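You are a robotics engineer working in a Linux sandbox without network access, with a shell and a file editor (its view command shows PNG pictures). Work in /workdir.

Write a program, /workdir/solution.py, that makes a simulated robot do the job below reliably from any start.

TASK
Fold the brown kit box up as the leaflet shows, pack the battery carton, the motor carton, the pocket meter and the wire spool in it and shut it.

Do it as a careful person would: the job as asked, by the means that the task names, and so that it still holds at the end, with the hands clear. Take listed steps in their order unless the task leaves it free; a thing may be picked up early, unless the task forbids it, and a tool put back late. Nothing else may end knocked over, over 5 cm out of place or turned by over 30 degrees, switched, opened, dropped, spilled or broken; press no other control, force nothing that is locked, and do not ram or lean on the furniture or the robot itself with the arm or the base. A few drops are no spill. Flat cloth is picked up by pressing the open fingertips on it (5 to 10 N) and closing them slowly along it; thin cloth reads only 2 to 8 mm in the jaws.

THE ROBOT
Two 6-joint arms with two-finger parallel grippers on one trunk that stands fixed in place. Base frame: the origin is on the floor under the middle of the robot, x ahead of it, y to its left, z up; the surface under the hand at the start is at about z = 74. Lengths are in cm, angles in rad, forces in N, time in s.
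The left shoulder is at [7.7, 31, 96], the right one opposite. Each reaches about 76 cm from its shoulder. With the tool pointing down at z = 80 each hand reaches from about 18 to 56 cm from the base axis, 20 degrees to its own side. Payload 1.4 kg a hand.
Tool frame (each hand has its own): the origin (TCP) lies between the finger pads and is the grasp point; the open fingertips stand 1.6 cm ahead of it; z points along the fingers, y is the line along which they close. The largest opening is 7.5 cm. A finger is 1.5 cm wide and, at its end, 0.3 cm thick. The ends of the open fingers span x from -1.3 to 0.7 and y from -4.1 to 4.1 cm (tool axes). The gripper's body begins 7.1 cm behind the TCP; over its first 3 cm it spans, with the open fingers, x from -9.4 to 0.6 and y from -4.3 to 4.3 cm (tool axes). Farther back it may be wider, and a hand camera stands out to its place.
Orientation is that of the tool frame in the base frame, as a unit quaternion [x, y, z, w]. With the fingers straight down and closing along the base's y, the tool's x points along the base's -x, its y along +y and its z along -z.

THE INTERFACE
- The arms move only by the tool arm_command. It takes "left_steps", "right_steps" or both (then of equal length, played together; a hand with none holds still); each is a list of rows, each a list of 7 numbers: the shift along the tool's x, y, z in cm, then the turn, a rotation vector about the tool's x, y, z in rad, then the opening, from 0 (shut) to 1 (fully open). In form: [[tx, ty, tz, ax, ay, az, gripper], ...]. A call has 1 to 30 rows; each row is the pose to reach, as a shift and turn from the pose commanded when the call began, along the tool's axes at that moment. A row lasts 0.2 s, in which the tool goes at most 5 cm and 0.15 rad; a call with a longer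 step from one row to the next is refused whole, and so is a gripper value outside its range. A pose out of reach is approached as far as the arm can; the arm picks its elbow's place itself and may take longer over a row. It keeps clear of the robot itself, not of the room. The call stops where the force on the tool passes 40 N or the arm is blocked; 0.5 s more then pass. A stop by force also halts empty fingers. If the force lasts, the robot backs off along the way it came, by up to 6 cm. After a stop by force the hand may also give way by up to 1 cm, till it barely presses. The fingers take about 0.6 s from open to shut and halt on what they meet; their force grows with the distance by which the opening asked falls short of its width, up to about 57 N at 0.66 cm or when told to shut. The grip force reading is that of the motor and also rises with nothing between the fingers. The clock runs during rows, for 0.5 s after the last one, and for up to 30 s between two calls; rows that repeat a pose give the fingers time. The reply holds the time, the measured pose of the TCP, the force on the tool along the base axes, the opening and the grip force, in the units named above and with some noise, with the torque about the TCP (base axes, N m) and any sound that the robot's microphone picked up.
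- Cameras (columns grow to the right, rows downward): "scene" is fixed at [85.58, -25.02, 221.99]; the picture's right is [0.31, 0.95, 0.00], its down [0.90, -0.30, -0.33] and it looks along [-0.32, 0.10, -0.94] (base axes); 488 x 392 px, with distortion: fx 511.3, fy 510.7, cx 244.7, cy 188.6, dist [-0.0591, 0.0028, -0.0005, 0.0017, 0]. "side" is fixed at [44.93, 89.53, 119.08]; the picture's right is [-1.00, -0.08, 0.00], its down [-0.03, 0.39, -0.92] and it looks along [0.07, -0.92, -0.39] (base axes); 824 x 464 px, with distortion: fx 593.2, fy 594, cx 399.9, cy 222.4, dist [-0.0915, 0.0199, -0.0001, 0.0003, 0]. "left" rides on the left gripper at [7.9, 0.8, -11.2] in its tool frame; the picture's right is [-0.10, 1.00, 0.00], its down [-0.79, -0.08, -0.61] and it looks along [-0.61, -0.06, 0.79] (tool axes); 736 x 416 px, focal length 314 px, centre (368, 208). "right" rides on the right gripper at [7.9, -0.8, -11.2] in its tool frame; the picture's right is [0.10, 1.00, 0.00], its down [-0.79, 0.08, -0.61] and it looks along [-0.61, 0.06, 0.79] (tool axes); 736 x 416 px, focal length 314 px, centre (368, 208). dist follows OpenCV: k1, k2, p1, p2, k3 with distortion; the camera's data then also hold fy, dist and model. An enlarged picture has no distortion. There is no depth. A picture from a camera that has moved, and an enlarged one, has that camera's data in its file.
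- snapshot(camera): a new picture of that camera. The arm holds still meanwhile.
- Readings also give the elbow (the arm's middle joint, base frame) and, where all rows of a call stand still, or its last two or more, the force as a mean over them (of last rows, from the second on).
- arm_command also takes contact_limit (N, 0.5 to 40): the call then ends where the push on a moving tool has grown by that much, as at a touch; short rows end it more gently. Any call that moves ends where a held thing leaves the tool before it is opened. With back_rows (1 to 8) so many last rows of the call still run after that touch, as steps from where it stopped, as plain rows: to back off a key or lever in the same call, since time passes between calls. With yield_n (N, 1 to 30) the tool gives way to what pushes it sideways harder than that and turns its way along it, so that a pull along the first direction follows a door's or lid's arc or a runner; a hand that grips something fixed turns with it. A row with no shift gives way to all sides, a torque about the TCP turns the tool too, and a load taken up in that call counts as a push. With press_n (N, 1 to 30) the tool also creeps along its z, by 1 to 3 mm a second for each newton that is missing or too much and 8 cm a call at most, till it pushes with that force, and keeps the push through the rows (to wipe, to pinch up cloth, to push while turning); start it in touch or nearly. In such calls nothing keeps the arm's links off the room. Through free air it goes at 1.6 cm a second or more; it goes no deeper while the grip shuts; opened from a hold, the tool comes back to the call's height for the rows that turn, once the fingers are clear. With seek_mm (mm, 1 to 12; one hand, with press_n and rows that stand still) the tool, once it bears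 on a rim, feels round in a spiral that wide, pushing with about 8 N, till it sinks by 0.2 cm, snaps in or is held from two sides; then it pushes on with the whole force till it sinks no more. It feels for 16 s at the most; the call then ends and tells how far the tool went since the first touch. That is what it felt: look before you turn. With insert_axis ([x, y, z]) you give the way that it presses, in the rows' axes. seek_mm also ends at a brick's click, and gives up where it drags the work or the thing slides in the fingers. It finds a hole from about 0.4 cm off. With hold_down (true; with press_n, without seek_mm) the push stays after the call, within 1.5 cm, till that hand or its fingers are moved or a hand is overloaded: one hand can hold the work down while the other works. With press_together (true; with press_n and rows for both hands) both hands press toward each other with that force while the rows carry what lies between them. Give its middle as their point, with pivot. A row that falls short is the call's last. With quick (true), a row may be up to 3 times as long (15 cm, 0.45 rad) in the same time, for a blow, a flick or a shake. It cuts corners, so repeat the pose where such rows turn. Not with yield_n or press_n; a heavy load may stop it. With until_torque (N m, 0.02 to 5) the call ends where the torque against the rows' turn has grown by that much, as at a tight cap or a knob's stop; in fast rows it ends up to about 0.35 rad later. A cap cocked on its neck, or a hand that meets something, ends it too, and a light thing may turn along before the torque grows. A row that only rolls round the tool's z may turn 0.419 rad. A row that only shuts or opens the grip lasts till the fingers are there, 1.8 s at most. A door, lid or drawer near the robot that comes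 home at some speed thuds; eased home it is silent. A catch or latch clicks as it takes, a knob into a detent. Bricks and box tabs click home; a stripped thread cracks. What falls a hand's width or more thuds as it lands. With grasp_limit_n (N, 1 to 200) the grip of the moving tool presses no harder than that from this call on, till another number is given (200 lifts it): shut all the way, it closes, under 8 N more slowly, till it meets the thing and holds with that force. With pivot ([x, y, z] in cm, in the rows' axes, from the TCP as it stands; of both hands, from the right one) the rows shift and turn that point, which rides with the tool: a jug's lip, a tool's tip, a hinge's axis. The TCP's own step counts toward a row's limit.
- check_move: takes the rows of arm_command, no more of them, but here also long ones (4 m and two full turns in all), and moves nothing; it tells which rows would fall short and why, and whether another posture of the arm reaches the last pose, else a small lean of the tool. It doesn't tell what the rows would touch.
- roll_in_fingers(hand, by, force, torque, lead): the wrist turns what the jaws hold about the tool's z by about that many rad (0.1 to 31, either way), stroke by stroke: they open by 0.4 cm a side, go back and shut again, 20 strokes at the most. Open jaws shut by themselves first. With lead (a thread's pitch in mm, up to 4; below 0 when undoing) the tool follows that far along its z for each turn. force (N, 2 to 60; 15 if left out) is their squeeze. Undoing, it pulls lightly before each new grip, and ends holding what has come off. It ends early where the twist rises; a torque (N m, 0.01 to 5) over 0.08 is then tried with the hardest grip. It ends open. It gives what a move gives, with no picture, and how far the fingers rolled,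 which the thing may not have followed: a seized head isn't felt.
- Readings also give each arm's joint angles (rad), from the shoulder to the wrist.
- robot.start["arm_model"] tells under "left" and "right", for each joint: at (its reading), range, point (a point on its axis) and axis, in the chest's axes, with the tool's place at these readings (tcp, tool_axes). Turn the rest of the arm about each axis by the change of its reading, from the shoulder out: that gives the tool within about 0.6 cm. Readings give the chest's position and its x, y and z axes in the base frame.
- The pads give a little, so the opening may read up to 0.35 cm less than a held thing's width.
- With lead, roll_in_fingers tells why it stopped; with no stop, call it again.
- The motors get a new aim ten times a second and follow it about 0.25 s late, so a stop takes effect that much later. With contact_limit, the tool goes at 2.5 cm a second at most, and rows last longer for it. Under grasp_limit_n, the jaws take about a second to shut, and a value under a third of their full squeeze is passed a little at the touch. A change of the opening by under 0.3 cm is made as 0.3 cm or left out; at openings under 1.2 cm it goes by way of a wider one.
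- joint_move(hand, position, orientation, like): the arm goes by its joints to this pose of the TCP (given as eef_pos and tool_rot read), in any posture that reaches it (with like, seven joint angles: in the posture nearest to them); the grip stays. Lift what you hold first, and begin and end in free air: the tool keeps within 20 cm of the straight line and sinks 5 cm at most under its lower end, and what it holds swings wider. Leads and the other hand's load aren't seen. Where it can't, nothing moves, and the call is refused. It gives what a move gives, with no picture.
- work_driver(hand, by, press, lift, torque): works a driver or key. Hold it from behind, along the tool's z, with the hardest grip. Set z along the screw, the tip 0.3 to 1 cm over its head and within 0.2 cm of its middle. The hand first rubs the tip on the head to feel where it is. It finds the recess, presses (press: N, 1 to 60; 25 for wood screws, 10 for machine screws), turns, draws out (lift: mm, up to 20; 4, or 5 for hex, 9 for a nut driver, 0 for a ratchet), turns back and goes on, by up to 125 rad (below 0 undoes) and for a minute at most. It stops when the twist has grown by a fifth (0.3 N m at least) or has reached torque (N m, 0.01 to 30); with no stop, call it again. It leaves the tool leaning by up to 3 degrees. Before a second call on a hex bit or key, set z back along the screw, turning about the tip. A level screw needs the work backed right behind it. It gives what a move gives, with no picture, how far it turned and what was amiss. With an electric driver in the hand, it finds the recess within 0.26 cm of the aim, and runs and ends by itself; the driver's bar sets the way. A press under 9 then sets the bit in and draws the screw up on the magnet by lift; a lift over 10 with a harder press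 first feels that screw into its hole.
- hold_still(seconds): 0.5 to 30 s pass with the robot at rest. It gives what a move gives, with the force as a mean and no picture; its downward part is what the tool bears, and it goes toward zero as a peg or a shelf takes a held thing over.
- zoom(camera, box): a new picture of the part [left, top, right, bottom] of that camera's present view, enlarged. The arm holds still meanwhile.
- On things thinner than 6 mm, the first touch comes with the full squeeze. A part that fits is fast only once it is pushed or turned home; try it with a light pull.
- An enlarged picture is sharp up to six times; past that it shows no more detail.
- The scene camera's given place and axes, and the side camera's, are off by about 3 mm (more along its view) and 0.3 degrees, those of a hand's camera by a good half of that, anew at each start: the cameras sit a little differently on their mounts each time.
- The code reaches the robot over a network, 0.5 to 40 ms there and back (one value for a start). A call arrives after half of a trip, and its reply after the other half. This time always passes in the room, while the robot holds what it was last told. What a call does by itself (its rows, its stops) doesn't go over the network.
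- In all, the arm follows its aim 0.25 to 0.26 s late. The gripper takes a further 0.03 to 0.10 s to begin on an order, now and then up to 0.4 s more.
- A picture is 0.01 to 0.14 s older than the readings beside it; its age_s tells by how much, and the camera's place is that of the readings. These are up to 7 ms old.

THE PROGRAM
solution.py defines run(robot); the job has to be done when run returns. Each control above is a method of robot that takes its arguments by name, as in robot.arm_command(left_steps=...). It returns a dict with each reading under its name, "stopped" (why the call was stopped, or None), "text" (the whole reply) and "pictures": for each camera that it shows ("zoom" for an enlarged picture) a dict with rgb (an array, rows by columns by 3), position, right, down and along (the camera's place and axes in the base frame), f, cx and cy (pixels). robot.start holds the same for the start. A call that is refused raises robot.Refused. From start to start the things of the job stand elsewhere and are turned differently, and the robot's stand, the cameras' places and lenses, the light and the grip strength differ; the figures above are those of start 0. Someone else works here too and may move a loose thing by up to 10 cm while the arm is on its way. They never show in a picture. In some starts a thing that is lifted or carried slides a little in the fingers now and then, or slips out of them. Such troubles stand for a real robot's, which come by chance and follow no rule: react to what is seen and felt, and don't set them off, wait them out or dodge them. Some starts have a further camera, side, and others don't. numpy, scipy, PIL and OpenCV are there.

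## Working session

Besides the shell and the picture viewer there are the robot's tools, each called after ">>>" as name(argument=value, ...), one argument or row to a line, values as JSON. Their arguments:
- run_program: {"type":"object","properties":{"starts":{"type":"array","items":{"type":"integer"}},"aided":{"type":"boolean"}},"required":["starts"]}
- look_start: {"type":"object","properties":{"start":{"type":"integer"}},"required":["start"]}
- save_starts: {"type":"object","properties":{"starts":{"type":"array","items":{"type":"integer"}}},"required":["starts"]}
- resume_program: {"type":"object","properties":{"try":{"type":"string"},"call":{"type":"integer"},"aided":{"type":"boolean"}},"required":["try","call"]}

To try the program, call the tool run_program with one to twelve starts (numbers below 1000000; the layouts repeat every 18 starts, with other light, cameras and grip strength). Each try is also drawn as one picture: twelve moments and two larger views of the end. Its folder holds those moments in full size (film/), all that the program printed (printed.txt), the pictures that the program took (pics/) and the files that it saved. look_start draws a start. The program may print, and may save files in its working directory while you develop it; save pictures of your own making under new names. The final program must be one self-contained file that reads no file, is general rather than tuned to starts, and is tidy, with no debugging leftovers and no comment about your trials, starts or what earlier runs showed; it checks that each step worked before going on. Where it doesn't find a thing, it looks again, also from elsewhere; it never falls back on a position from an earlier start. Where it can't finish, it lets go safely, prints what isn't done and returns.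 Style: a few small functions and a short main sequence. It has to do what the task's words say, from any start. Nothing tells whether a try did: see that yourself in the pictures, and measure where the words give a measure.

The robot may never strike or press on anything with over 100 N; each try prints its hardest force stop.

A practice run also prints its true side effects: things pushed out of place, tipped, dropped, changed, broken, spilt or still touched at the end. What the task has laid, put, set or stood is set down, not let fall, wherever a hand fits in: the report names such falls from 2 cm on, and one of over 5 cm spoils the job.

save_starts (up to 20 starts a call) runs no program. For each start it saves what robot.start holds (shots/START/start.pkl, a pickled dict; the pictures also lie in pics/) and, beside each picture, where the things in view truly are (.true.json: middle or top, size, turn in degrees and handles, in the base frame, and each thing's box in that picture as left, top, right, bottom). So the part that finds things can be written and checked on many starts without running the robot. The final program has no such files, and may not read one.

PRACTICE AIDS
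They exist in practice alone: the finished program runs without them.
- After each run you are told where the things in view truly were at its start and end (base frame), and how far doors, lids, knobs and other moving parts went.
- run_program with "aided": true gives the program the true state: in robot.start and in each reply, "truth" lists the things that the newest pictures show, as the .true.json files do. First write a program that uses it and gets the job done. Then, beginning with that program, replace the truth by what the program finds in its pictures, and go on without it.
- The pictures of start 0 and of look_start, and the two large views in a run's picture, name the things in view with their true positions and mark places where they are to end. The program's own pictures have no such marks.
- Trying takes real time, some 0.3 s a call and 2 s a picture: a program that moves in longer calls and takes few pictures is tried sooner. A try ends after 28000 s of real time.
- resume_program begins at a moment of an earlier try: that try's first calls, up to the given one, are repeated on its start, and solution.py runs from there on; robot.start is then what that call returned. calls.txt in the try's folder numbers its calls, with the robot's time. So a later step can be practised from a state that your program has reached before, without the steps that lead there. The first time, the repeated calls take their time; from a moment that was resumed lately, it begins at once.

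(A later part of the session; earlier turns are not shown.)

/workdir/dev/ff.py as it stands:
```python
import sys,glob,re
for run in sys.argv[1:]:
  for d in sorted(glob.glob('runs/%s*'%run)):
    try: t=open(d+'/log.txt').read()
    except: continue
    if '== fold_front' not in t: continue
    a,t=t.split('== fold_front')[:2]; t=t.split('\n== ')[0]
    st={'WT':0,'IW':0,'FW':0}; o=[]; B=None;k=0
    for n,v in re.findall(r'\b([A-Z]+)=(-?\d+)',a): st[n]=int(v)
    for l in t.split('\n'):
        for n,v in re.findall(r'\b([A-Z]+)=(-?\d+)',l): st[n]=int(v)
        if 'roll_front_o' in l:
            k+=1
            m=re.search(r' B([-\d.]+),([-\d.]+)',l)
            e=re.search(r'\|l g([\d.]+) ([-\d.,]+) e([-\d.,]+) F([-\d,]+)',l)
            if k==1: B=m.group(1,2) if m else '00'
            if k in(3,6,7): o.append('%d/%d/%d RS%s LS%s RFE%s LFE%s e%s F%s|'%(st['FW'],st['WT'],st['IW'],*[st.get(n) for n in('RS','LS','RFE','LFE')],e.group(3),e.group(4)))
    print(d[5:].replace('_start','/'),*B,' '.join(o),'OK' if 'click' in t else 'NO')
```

>>> resume_program(
  try="111_start155",
  call=355,
  aided=true,
)

```text
start 155: the program ran to its end; ended at 785 s after 45 calls; force stops 0; side effects: kit box is still touched; picture: runs/113_start155/film.png
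truly, at the start (base frame, cm): brown kit box middle [33.2, -18.1, 74.1], turned 168.0 degrees; battery carton middle [31.3, 26.1, 74.8], turned -29.0 degrees; brown kit box inside top [33.1, -18.3, 74.3], turned 168.0 degrees; motor carton middle [49.2, 16.4, 75.1], turned 85.0 degrees; pocket meter middle [23.2, 21.0, 75.0], turned -104.0 degrees; wire spool middle [42.1, 26.5, 75.0], turned -67.0 degrees; brown kit box right front ear middle [24.9, -4.3, 74.1], turned to -0.0 degrees (shut 90.0, open 0.0); brown kit box front wall middle [35.7, -6.8, 74.1], turned to -0.0 degrees (shut 90.0, open 0.0); brown kit box right side middle [22.4, -15.7, 74.1], turned to 0.0 degrees (shut 90.0, open 0.0); brown kit box wall top middle [36.3, -4.1, 74.1], turned to -0.0 degrees (shut 90.0, open 0.0); brown kit box inner wall middle [36.9, -1.5, 74.1], turned to 0.0 degrees (shut 90.0, open 0.0); brown kit box left front ear middle [46.5, -9.0, 74.1], turned to -0.0 degrees (shut 90.0, open 0.0); brown kit box right back ear middle [19.9, -27.0, 74.1], turned to 0.0 degrees (shut 90.0, open 0.0); brown kit box left side middle [44.0, -20.5, 74.1], turned to 0.0 degrees (shut 90.0, open 0.0); brown kit box back wall middle [30.7, -29.4, 74.1], turned to -0.0 degrees (shut 90.0, open 0.0); brown kit box left back ear middle [41.5, -31.7, 74.1], turned to 0.0 degrees (shut 90.0, open 0.0)
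truly, at the end (base frame, cm): brown kit box middle [34.9, -9.8, 74.1], turned 179.0 degrees; battery carton middle [34.0, 30.1, 74.8], turned -1.0 degrees; brown kit box inside top [34.9, -10.0, 74.3], turned 179.0 degrees; motor carton middle [54.6, 30.1, 75.1], turned 179.0 degrees; pocket meter middle [48.1, 29.7, 75.0], turned -177.0 degrees; wire spool middle [41.1, 30.1, 75.0], turned -44.0 degrees; brown kit box left side middle [43.6, -9.9, 76.6], turned to 89.3 degrees (shut 90.0, open 0.0); brown kit box wall top middle [35.0, -0.9, 78.9], turned to 90.6 degrees (shut 90.0, open 0.0); brown kit box inner wall middle [35.0, -1.3, 76.6], turned to 88.5 degrees (shut 90.0, open 0.0); brown kit box front wall middle [35.0, -0.6, 76.6], turned to 89.4 degrees (shut 90.0, open 0.0); brown kit box left front ear middle [40.8, -1.0, 76.6], turned to 89.6 degrees (shut 90.0, open 0.0); brown kit box left back ear middle [40.8, -18.8, 76.6], turned to 88.2 degrees (shut 90.0, open 0.0); brown kit box right front ear middle [29.3, -0.9, 76.6], turned to 89.6 degrees (shut 90.0, open 0.0); brown kit box back wall middle [34.7, -21.4, 74.1], turned to 0.0 degrees (shut 90.0, open 0.0); brown kit box right side middle [26.3, -9.7, 76.6], turned to 90.0 degrees (shut 90.0, open 0.0); brown kit box right back ear middle [28.8, -18.5, 76.5], turned to 89.8 degrees (shut 90.0, open 0.0)
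truly, parts that move: brown kit box right front ear turns from 90 (shut) to 0 (open) degrees: -0 at the start, -70.4 to 152.1 on the way, 89.6 at the end; brown kit box front wall turns from 90 (shut) to 0 (open) degrees: -0 at the start, -0.1 to 90.6 on the way, 89.4 at the end; brown kit box right side turns from 90 (shut) to 0 (open) degrees: 0 at the start, 0 to 158.4 on the way, 90 at the end; brown kit box wall top turns from 90 (shut) to 0 (open) degrees: -0 at the start, -0.3 to 97.4 on the way, 90.6 at the end; brown kit box inner wall turns from 90 (shut) to 0 (open) degrees: 0 at the start, -0.1 to 109.5 on the way, 88.5 at the end; brown kit box left front ear turns from 90 (shut) to 0 (open) degrees: -0 at the start, -0.1 to 151.7 on the way, 89.6 at the end; brown kit box right back ear turns from 90 (shut) to 0 (open) degrees: 0 at the start, -70.4 to 160.2 on the way, 89.8 at the end; brown kit box left side turns from 90 (shut) to 0 (open) degrees: 0 at the start, 0 to 121.1 on the way, 89.3 at the end
```

>>> resume_program(
  try="111_start161",
  call=351,
  aided=true,
)

```text
start 161: the program ran to its end; ended at 798 s after 39 calls; force stops 0; side effects: none; picture: runs/114_start161/film.png
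truly, at the start (base frame, cm): brown kit box middle [40.8, 5.0, 74.1], turned -178.0 degrees; battery carton middle [63.6, 24.4, 74.8], turned -121.0 degrees; brown kit box inside top [40.9, 4.9, 74.3], turned -178.0 degrees; motor carton middle [29.4, 28.1, 75.1], turned -89.0 degrees; pocket meter middle [60.7, 7.6, 75.0], turned 176.0 degrees; wire spool middle [37.8, 31.6, 75.0], turned 59.0 degrees; brown kit box inner wall middle [40.4, 22.0, 74.1], turned to 0.0 degrees (shut 90.0, open 0.0); brown kit box lid flap middle [41.7, -28.2, 74.1], turned to 0.0 degrees (shut 90.0, open 0.0); brown kit box right front ear middle [29.5, 16.5, 74.1], turned to -0.0 degrees (shut 90.0, open 0.0); brown kit box wall top middle [40.5, 19.3, 74.1], turned to -0.0 degrees (shut 90.0, open 0.0); brown kit box front wall middle [40.5, 16.6, 74.1], turned to -0.0 degrees (shut 90.0, open 0.0); brown kit box right lid wing middle [31.4, -18.2, 74.1], turned to 0.0 degrees (shut 90.0, open 0.0); brown kit box lid middle [41.5, -17.6, 74.1], turned to 0.0 degrees (shut 90.0, open 0.0); brown kit box left front ear middle [51.6, 17.1, 74.1], turned to -0.0 degrees (shut 90.0, open 0.0); brown kit box right side middle [29.8, 4.7, 74.1], turned to 0.0 degrees (shut 90.0, open 0.0); brown kit box left lid wing middle [51.5, -17.6, 74.1], turned to 0.0 degrees (shut 90.0, open 0.0)
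truly, at the end (base frame, cm): brown kit box middle [40.2, -9.4, 74.1], turned 178.0 degrees; battery carton middle [54.6, 29.8, 74.8], turned -91.0 degrees; brown kit box inside top [40.2, -9.6, 74.3], turned 178.0 degrees; motor carton middle [47.9, 29.9, 75.1], turned -1.0 degrees; pocket meter middle [33.9, 30.0, 75.0], turned 180.0 degrees; wire spool middle [41.0, 29.9, 75.0], turned 87.0 degrees; brown kit box left side middle [48.9, -9.7, 76.6], turned to 89.9 degrees (shut 90.0, open 0.0); brown kit box wall top middle [40.5, -0.6, 78.9], turned to 91.9 degrees (shut 90.0, open 0.0); brown kit box inner wall middle [40.5, -1.0, 76.6], turned to 87.3 degrees (shut 90.0, open 0.0); brown kit box front wall middle [40.5, -0.2, 76.6], turned to 89.4 degrees (shut 90.0, open 0.0); brown kit box left back ear middle [45.9, -18.5, 76.6], turned to 89.8 degrees (shut 90.0, open 0.0); brown kit box right front ear middle [34.8, -0.4, 76.6], turned to 89.6 degrees (shut 90.0, open 0.0); brown kit box left front ear middle [46.2, -0.8, 76.6], turned to 89.6 degrees (shut 90.0, open 0.0); brown kit box back wall middle [39.8, -21.0, 74.2], turned to 0.0 degrees (shut 90.0, open 0.0); brown kit box right side middle [31.6, -9.1, 76.6], turned to 90.0 degrees (shut 90.0, open 0.0); brown kit box right back ear middle [34.0, -18.1, 76.5], turned to 88.5 degrees (shut 90.0, open 0.0)
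truly, parts that move: brown kit box inner wall turns from 90 (shut) to 0 (open) degrees: 0 at the start, -0.1 to 110 on the way, 87.3 at the end; brown kit box lid flap turns from 90 (shut) to 0 (open) degrees: 0 at the start, 0 to 0 on the way, 0 at the end; brown kit box right front ear turns from 90 (shut) to 0 (open) degrees: -0 at the start, -75.6 to 147.5 on the way, 89.6 at the end; brown kit box wall top turns from 90 (shut) to 0 (open) degrees: -0 at the start, -0.1 to 97.4 on the way, 91.9 at the end; brown kit box front wall turns from 90 (shut) to 0 (open) degrees: -0 at the start, -0 to 90.6 on the way, 89.4 at the end; brown kit box right lid wing turns from 90 (shut) to 0 (open) degrees: 0 at the start, 0 to 0.1 on the way, 0.1 at the end; brown kit box lid turns from 90 (shut) to 0 (open) degrees: 0 at the start, -0.4 to 0.1 on the way, -0.1 at the end; brown kit box left front ear turns from 90 (shut) to 0 (open) degrees: -0 at the start, -0.2 to 147.8 on the way, 89.6 at the end
```

```bash
cd /workdir; ls runs | tail -4; python3 dev/ff.py 112 113 114; ./V 11[2-4] "== [!FE]|!! " 150 10; grep -h hold_far runs/11[234]*/log.txt | grep -v "g7\|g3" | cut -c1-150
```

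```text
111_start161
112_start146
113_start155
114_start161
112/146 0.2 -0.6 86/9/8 RS88 LS90 RFE89 LFE88 e0.0,-0.5,0.5 F-2,2,2| 90/76/13 RS88 LS90 RFE91 LFE90 e0.0,-0.3,-1.2 F-6,4,5| 85/94/13 RS90 LS90 RFE89 LFE90 e0.0,0.2,-0.8 F-7,4,5| OK
113/155 0.0 -0.5 87/9/8 RS87 LS90 RFE89 LFE90 e0.1,-0.5,0.6 F-3,3,2| 91/77/13 RS87 LS90 RFE89 LFE90 e-0.1,-0.2,-1.0 F-6,4,5| 86/94/16 RS90 LS90 RFE89 LFE90 e-0.1,0.3,-0.6 F-2,2,6| OK
114/161 0.3 -0.3 87/9/8 RS88 LS90 RFE89 LFE88 e0.0,-0.5,0.5 F-3,2,3| 91/74/13 RS88 LS90 RFE89 LFE90 e-0.2,-0.4,-0.9 F-3,2,5| 85/94/13 RS90 LS90 RFE89 LFE90 e-0.2,0.2,-0.7 F-6,7,6| OK
--- 112_start146
#382 !!  row 4 (left hand): the held thing left the tool
#389 !! ['heard: click, click'] None
== END BW=0 FW=89 IW=89 LBE=90 LFE=90 LLWg=0 LS=89 L=0 LF=0 RBE=90 RFE=90 RLWg=0 RS=90 WT=90
--- 113_start155
#381 !!  row 2 (left hand): the held thing left the tool
#384 !!  row 3 (left hand): the held thing left the tool
#394 !! ['heard: click, click'] None
== END BW=0 FW=89 IW=88 LBE=88 LFE=90 LLWg=0 LS=89 L=0 LF=0 RBE=90 RFE=90 RLWg=0 RS=90 WT=91
--- 114_start161
#384 !! ['heard: click, click'] None
== END BW=0 FW=89 IW=87 LBE=90 LFE=90 LLWg=1 LS=90 L=0 LF=0 RBE=88 RFE=90 RLWg=0 RS=90 WT=92
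#370 fold_fron.hold_far_sid:1219 LS=90 B0.2,-0.6,0.0 y-0 t0 |r g5.15 4.0,-0.3,0.3 e0.3,-0.3,0.0 F-2,-0,18
#372 fold_fron.hold_far_sid:1219 LS=90 B0.0,-0.5,0.0 y-0 t0 |r g5.09 3.9,-0.2,0.1 e0.2,-0.2,-0.2 F4,-0,17
#368 fold_fron.hold_far_sid:1219 LS=90 B0.3,-0.3,0.0 y-1 t0 |r g5.12 3.9,-0.3,0.0 e0.2,-0.3,-0.3 F1,1,16
```

```bash
cd /workdir && ONCE=1 ./B none 111 shut | grep 148
```

```text
111_start148 566
```

>>> resume_program(
  try="111_start148",
  call=566,
  aided=true,
)

```text
start 148: the program ran to its end; ended at 1159 s after 31 calls; force stops 0; side effects: none; picture: runs/115_start148/film.png
truly, at the start (base frame, cm): brown kit box middle [37.3, -13.9, 74.1], turned 167.0 degrees; battery carton middle [29.8, 24.0, 74.8], turned 165.0 degrees; brown kit box inside top [37.2, -14.0, 74.3], turned 167.0 degrees; motor carton middle [46.8, 11.7, 75.1], turned -11.0 degrees; pocket meter middle [37.5, 15.8, 75.0], turned -69.0 degrees; wire spool middle [28.1, 12.9, 75.0], turned -84.0 degrees; brown kit box right side middle [26.5, -11.4, 74.1], turned to 0.0 degrees (shut 90.0, open 0.0); brown kit box right front ear middle [29.2, 0.1, 74.1], turned to -0.0 degrees (shut 90.0, open 0.0); brown kit box front wall middle [39.9, -2.6, 74.1], turned to -0.0 degrees (shut 90.0, open 0.0); brown kit box wall top middle [40.5, 0.1, 74.1], turned to -0.0 degrees (shut 90.0, open 0.0); brown kit box right back ear middle [23.9, -22.6, 74.1], turned to 0.0 degrees (shut 90.0, open 0.0); brown kit box inner wall middle [41.1, 2.7, 74.1], turned to 0.0 degrees (shut 90.0, open 0.0); brown kit box back wall middle [34.6, -25.2, 74.1], turned to -0.0 degrees (shut 90.0, open 0.0); brown kit box left side middle [48.0, -16.4, 74.1], turned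 to 0.0 degrees (shut 90.0, open 0.0); brown kit box left front ear middle [50.7, -5.0, 74.1], turned to -0.0 degrees (shut 90.0, open 0.0); brown kit box right lid wing middle [22.2, -33.9, 74.1], turned to 0.0 degrees (shut 90.0, open 0.0)
truly, at the end (base frame, cm): brown kit box middle [41.0, 0.9, 74.1], turned 168.0 degrees; battery carton middle [43.8, -3.4, 75.1], turned 168.0 degrees; brown kit box inside top [41.0, 0.7, 74.3], turned 168.0 degrees; motor carton middle [37.2, -1.8, 75.4], turned -12.0 degrees; pocket meter middle [45.7, 3.2, 75.3], turned -12.0 degrees; wire spool middle [38.4, 4.5, 75.3], turned -59.0 degrees
truly, parts that move: brown kit box right side turns from 90 (shut) to 0 (open) degrees: 0 at the start, 0 to 141.5 on the way, 89.5 at the end; brown kit box right front ear turns from 90 (shut) to 0 (open) degrees: -0 at the start, -13.1 to 153.6 on the way, 89.6 at the end; brown kit box front wall turns from 90 (shut) to 0 (open) degrees: -0 at the start, -0 to 90.7 on the way, 89.4 at the end; brown kit box wall top turns from 90 (shut) to 0 (open) degrees: -0 at the start, -0 to 98.3 on the way, 87.5 at the end; brown kit box right back ear turns from 90 (shut) to 0 (open) degrees: 0 at the start, -13.1 to 162.1 on the way, 90.9 at the end; brown kit box inner wall turns from 90 (shut) to 0 (open) degrees: 0 at the start, 0 to 107.7 on the way, 91.6 at the end; brown kit box back wall turns from 90 (shut) to 0 (open) degrees: -0 at the start, -1.2 to 90.5 on the way, 88.5 at the end; brown kit box left side turns from 90 (shut) to 0 (open) degrees: 0 at the start, 0 to 119.6 on the way, 89.5 at the end
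```

>>> resume_program(
  try="111_start148",
  call=599,
  aided=true,
)

```text
start 148: the program ran to its end; ended at 1166 s after 5 calls; force stops 0; side effects: kit wire is still touched; picture: runs/116_start148/film.png
truly, at the start (base frame, cm): brown kit box middle [37.3, -13.9, 74.1], turned 167.0 degrees; battery carton middle [29.8, 24.0, 74.8], turned 165.0 degrees; brown kit box inside top [37.2, -14.0, 74.3], turned 167.0 degrees; motor carton middle [46.8, 11.7, 75.1], turned -11.0 degrees; pocket meter middle [37.5, 15.8, 75.0], turned -69.0 degrees; wire spool middle [28.1, 12.9, 75.0], turned -84.0 degrees; brown kit box right side middle [26.5, -11.4, 74.1], turned to 0.0 degrees (shut 90.0, open 0.0); brown kit box right front ear middle [29.2, 0.1, 74.1], turned to -0.0 degrees (shut 90.0, open 0.0); brown kit box front wall middle [39.9, -2.6, 74.1], turned to -0.0 degrees (shut 90.0, open 0.0); brown kit box wall top middle [40.5, 0.1, 74.1], turned to -0.0 degrees (shut 90.0, open 0.0); brown kit box right back ear middle [23.9, -22.6, 74.1], turned to 0.0 degrees (shut 90.0, open 0.0); brown kit box inner wall middle [41.1, 2.7, 74.1], turned to 0.0 degrees (shut 90.0, open 0.0); brown kit box back wall middle [34.6, -25.2, 74.1], turned to -0.0 degrees (shut 90.0, open 0.0); brown kit box left side middle [48.0, -16.4, 74.1], turned to 0.0 degrees (shut 90.0, open 0.0); brown kit box left front ear middle [50.7, -5.0, 74.1], turned to -0.0 degrees (shut 90.0, open 0.0); brown kit box right lid wing middle [22.2, -33.9, 74.1], turned to 0.0 degrees (shut 90.0, open 0.0)
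truly, at the end (base frame, cm): brown kit box middle [41.2, -0.9, 74.1], turned 165.0 degrees; battery carton middle [43.8, -5.3, 75.1], turned 164.0 degrees; brown kit box inside top [41.2, -1.1, 74.3], turned 165.0 degrees; motor carton middle [37.2, -3.3, 75.4], turned -15.0 degrees; pocket meter middle [46.0, 1.1, 75.3], turned -15.0 degrees; wire spool middle [38.6, 1.6, 75.4], turned -65.0 degrees; brown kit box right side middle [32.8, 1.4, 76.6], turned to 89.1 degrees (shut 90.0, open 0.0); brown kit box inner wall middle [43.5, 7.2, 76.6], turned to 93.2 degrees (shut 90.0, open 0.0); brown kit box wall top middle [43.6, 7.6, 79.0], turned to 85.9 degrees (shut 90.0, open 0.0); brown kit box front wall middle [43.7, 7.9, 76.6], turned to 89.4 degrees (shut 90.0, open 0.0); brown kit box right back ear middle [33.1, -7.9, 76.6], turned to 88.5 degrees (shut 90.0, open 0.0); brown kit box left side middle [49.6, -3.3, 76.6], turned to 89.0 degrees (shut 90.0, open 0.0); brown kit box right lid wing middle [31.1, -6.4, 86.1], turned to 86.8 degrees (shut 90.0, open 0.0); brown kit box back wall middle [38.4, -11.2, 76.1], turned to 52.0 degrees (shut 90.0, open 0.0); brown kit box left back ear middle [44.6, -11.1, 76.6], turned to 88.5 degrees (shut 90.0, open 0.0); brown kit box lid middle [38.6, -10.4, 86.3], turned to 53.5 degrees (shut 90.0, open 0.0)
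truly, parts that move: brown kit box right side turns from 90 (shut) to 0 (open) degrees: 0 at the start, 0 to 89.2 on the way, 89.1 at the end; brown kit box right front ear turns from 90 (shut) to 0 (open) degrees: -0 at the start, -0 to -0 on the way, -0 at the end; brown kit box front wall turns from 90 (shut) to 0 (open) degrees: -0 at the start, -0 to 90.6 on the way, 89.4 at the end; brown kit box wall top turns from 90 (shut) to 0 (open) degrees: -0 at the start, -0 to 88.5 on the way, 85.9 at the end; brown kit box right back ear turns from 90 (shut) to 0 (open) degrees: 0 at the start, 0 to 90.7 on the way, 88.5 at the end; brown kit box inner wall turns from 90 (shut) to 0 (open) degrees: 0 at the start, 0 to 93.4 on the way, 93.2 at the end; brown kit box back wall turns from 90 (shut) to 0 (open) degrees: -0 at the start, -0 to 90.5 on the way, 52 at the end; brown kit box left side turns from 90 (shut) to 0 (open) degrees: 0 at the start, 0 to 89.1 on the way, 89 at the end
```

```bash
cd /workdir; ./S 115_start148 shut 14 20 200; ./S 116_start148 shut 6 28 200
```

```text
#580 bring_lid_ov:1470  b~91 B0.1,-0.2,0 |l g1.95 0.1,14.3,4.7 e0.1,0,0.2 F-2,-2,2 |r g6.91 -1.2,-9.3,4.0 e-0.2,0,0 F0,-2,2
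#581 tuck_flap:1483 LLWg=89 b~91 B0.1,-0.2,0 |l g1.95 -0.1,13.8,16.1 e-0.1,0,-0.4 F-6,-2,-2
#582 tuck_flap:1483  b~91 B0.1,-0.2,0 |l g4.74 0,2.9,16.4 e0,0.1,-0.1 F-2,1,-0
#583 tuck_flap:1483  b~91 B0.1,-0.2,0 |l g4.74 0.2,2.8,14.1 e0.2,0,0.3 F9,-6,1
#584 tuck_flap:1484  b~91 B0.1,-0.2,0 |l g4.74 0,2.9,13.7 e0,0.1,-0.1 F1,1,1
#585 tuck_flap:1485 L=68 b~91 B0,0.4,0 |l g5.05 -0.2,4.2,10.4 e-0.2,-0.1,-0.7 F2,-1,1 |r g6.91 -1.1,-8.8,4.1 e-0.1,0.5,0.1 F1,0,-0
#586 tuck_flap:1486 L=73 LF=89 b~89 B0,0.9,0 |l g4.19 -0.5,5.1,10 e-0.5,0.8,-1.1 F-7,2,1 |r g6.91 -1.0,-8.3,4.5 e0,1.0,0.5 F0,-2,-1
#587 tuck_flap:1487 BW=86 L=79 LF=108 b~86 B0.2,0.9,0 |l g2.98 -0.5,5.6,9.9 e-0.5,1.3,-1.2 F-1,4,2
#588 tuck_flap:1488 L=88 LF=111 b~87 B0.2,0.8,0 |l g3.22 -0.4,6.2,7.5 e-0.4,0.7,0.1 F-3,5,7
#589 tuck_flap:1489 LF=90 b~87 B0,1.1,0 |l g5.21 -0.6,5.2,6.4 e-0.6,-0.4,-0.7 F-4,2,1 |r g6.91 -1.0,-9.1,4.1 e0,0.2,0.1 F-1,-1,-1
#590 tuck_flap:1490 BW=89 LBE=92 L=93 LF=87 b~89 B0,1.1,0 |l g5.21 -0.6,5.7,5.0 e-0.6,0,0.2 F2,-3,13
#591 tuck_flap:1491 wait  b~88 B0,1.1,0
#592 tuck_flap:1492  b~88 B0,1.1,0 |r g6.91 -1.1,-15.4,9.9 e-0.1,-0.1,-0.1 F1,0,-1 |l g5.21 -0.3,7.7,9.3 e-0.3,0,-0.5 F1,0,-1
#593 tuck_flap:1493 wait  b~88 B0,1.1,0
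== DONE call 597 t=0
== END BW=88 FW=89 IW=92 LBE=91 LFE=90 LLWg=88 LS=90 L=94 LF=86 RBE=91 RFE=90 RLWg=88 RS=90 WT=88
  File "solution.py", line 1462, in bring_lid_over
    carry_tray(bot, Frame(41, 0, -12), 2.1)
    ~~~~~~~~~~^^^^^^^^^^^^^^^^^^^^^^^^^^^^^
  File "solution.py", line 1306, in carry_tray
    clamp(bot, higher)
    ~~~~~^^^^^^^^^^^^^
  File "solution.py", line 1298, in clamp
    bot.take('left', CLAMP.by(0, 0, higher), 'the front wall', FRONT_WALL)
    ~~~~~~~~^^^^^^^^^^^^^^^^^^^^^^^^^^^^^^^^^^^^^^^^^^^^^^^^^^^^^^^^^^^^^^
  File "solution.py", line 283, in take
    self.check(hand, what, thickness)
    ~~~~~~~~~~^^^^^^^^^^^^^^^^^^^^^^^
  File "solution.py", line 287, in check
    raise Trouble(f'{what} is not in the jaws')
<run_path>.Trouble: the front wall is not in the jaws
 [('shut', 1497), ('bring_lid_over', 1462), ('carry_tray', 1306), ('clamp', 1298), ('take', 283), ('check', 287)]
== END BW=52 FW=89 IW=93 LBE=88 LFE=90 LLWg=88 LS=89 L=54 LF=65 RBE=88 RFE=90 RLWg=87 RS=89 WT=86
```

```bash
cd /workdir && cp -r src dev/src_117 && ./B
```

```text
(no output)
```

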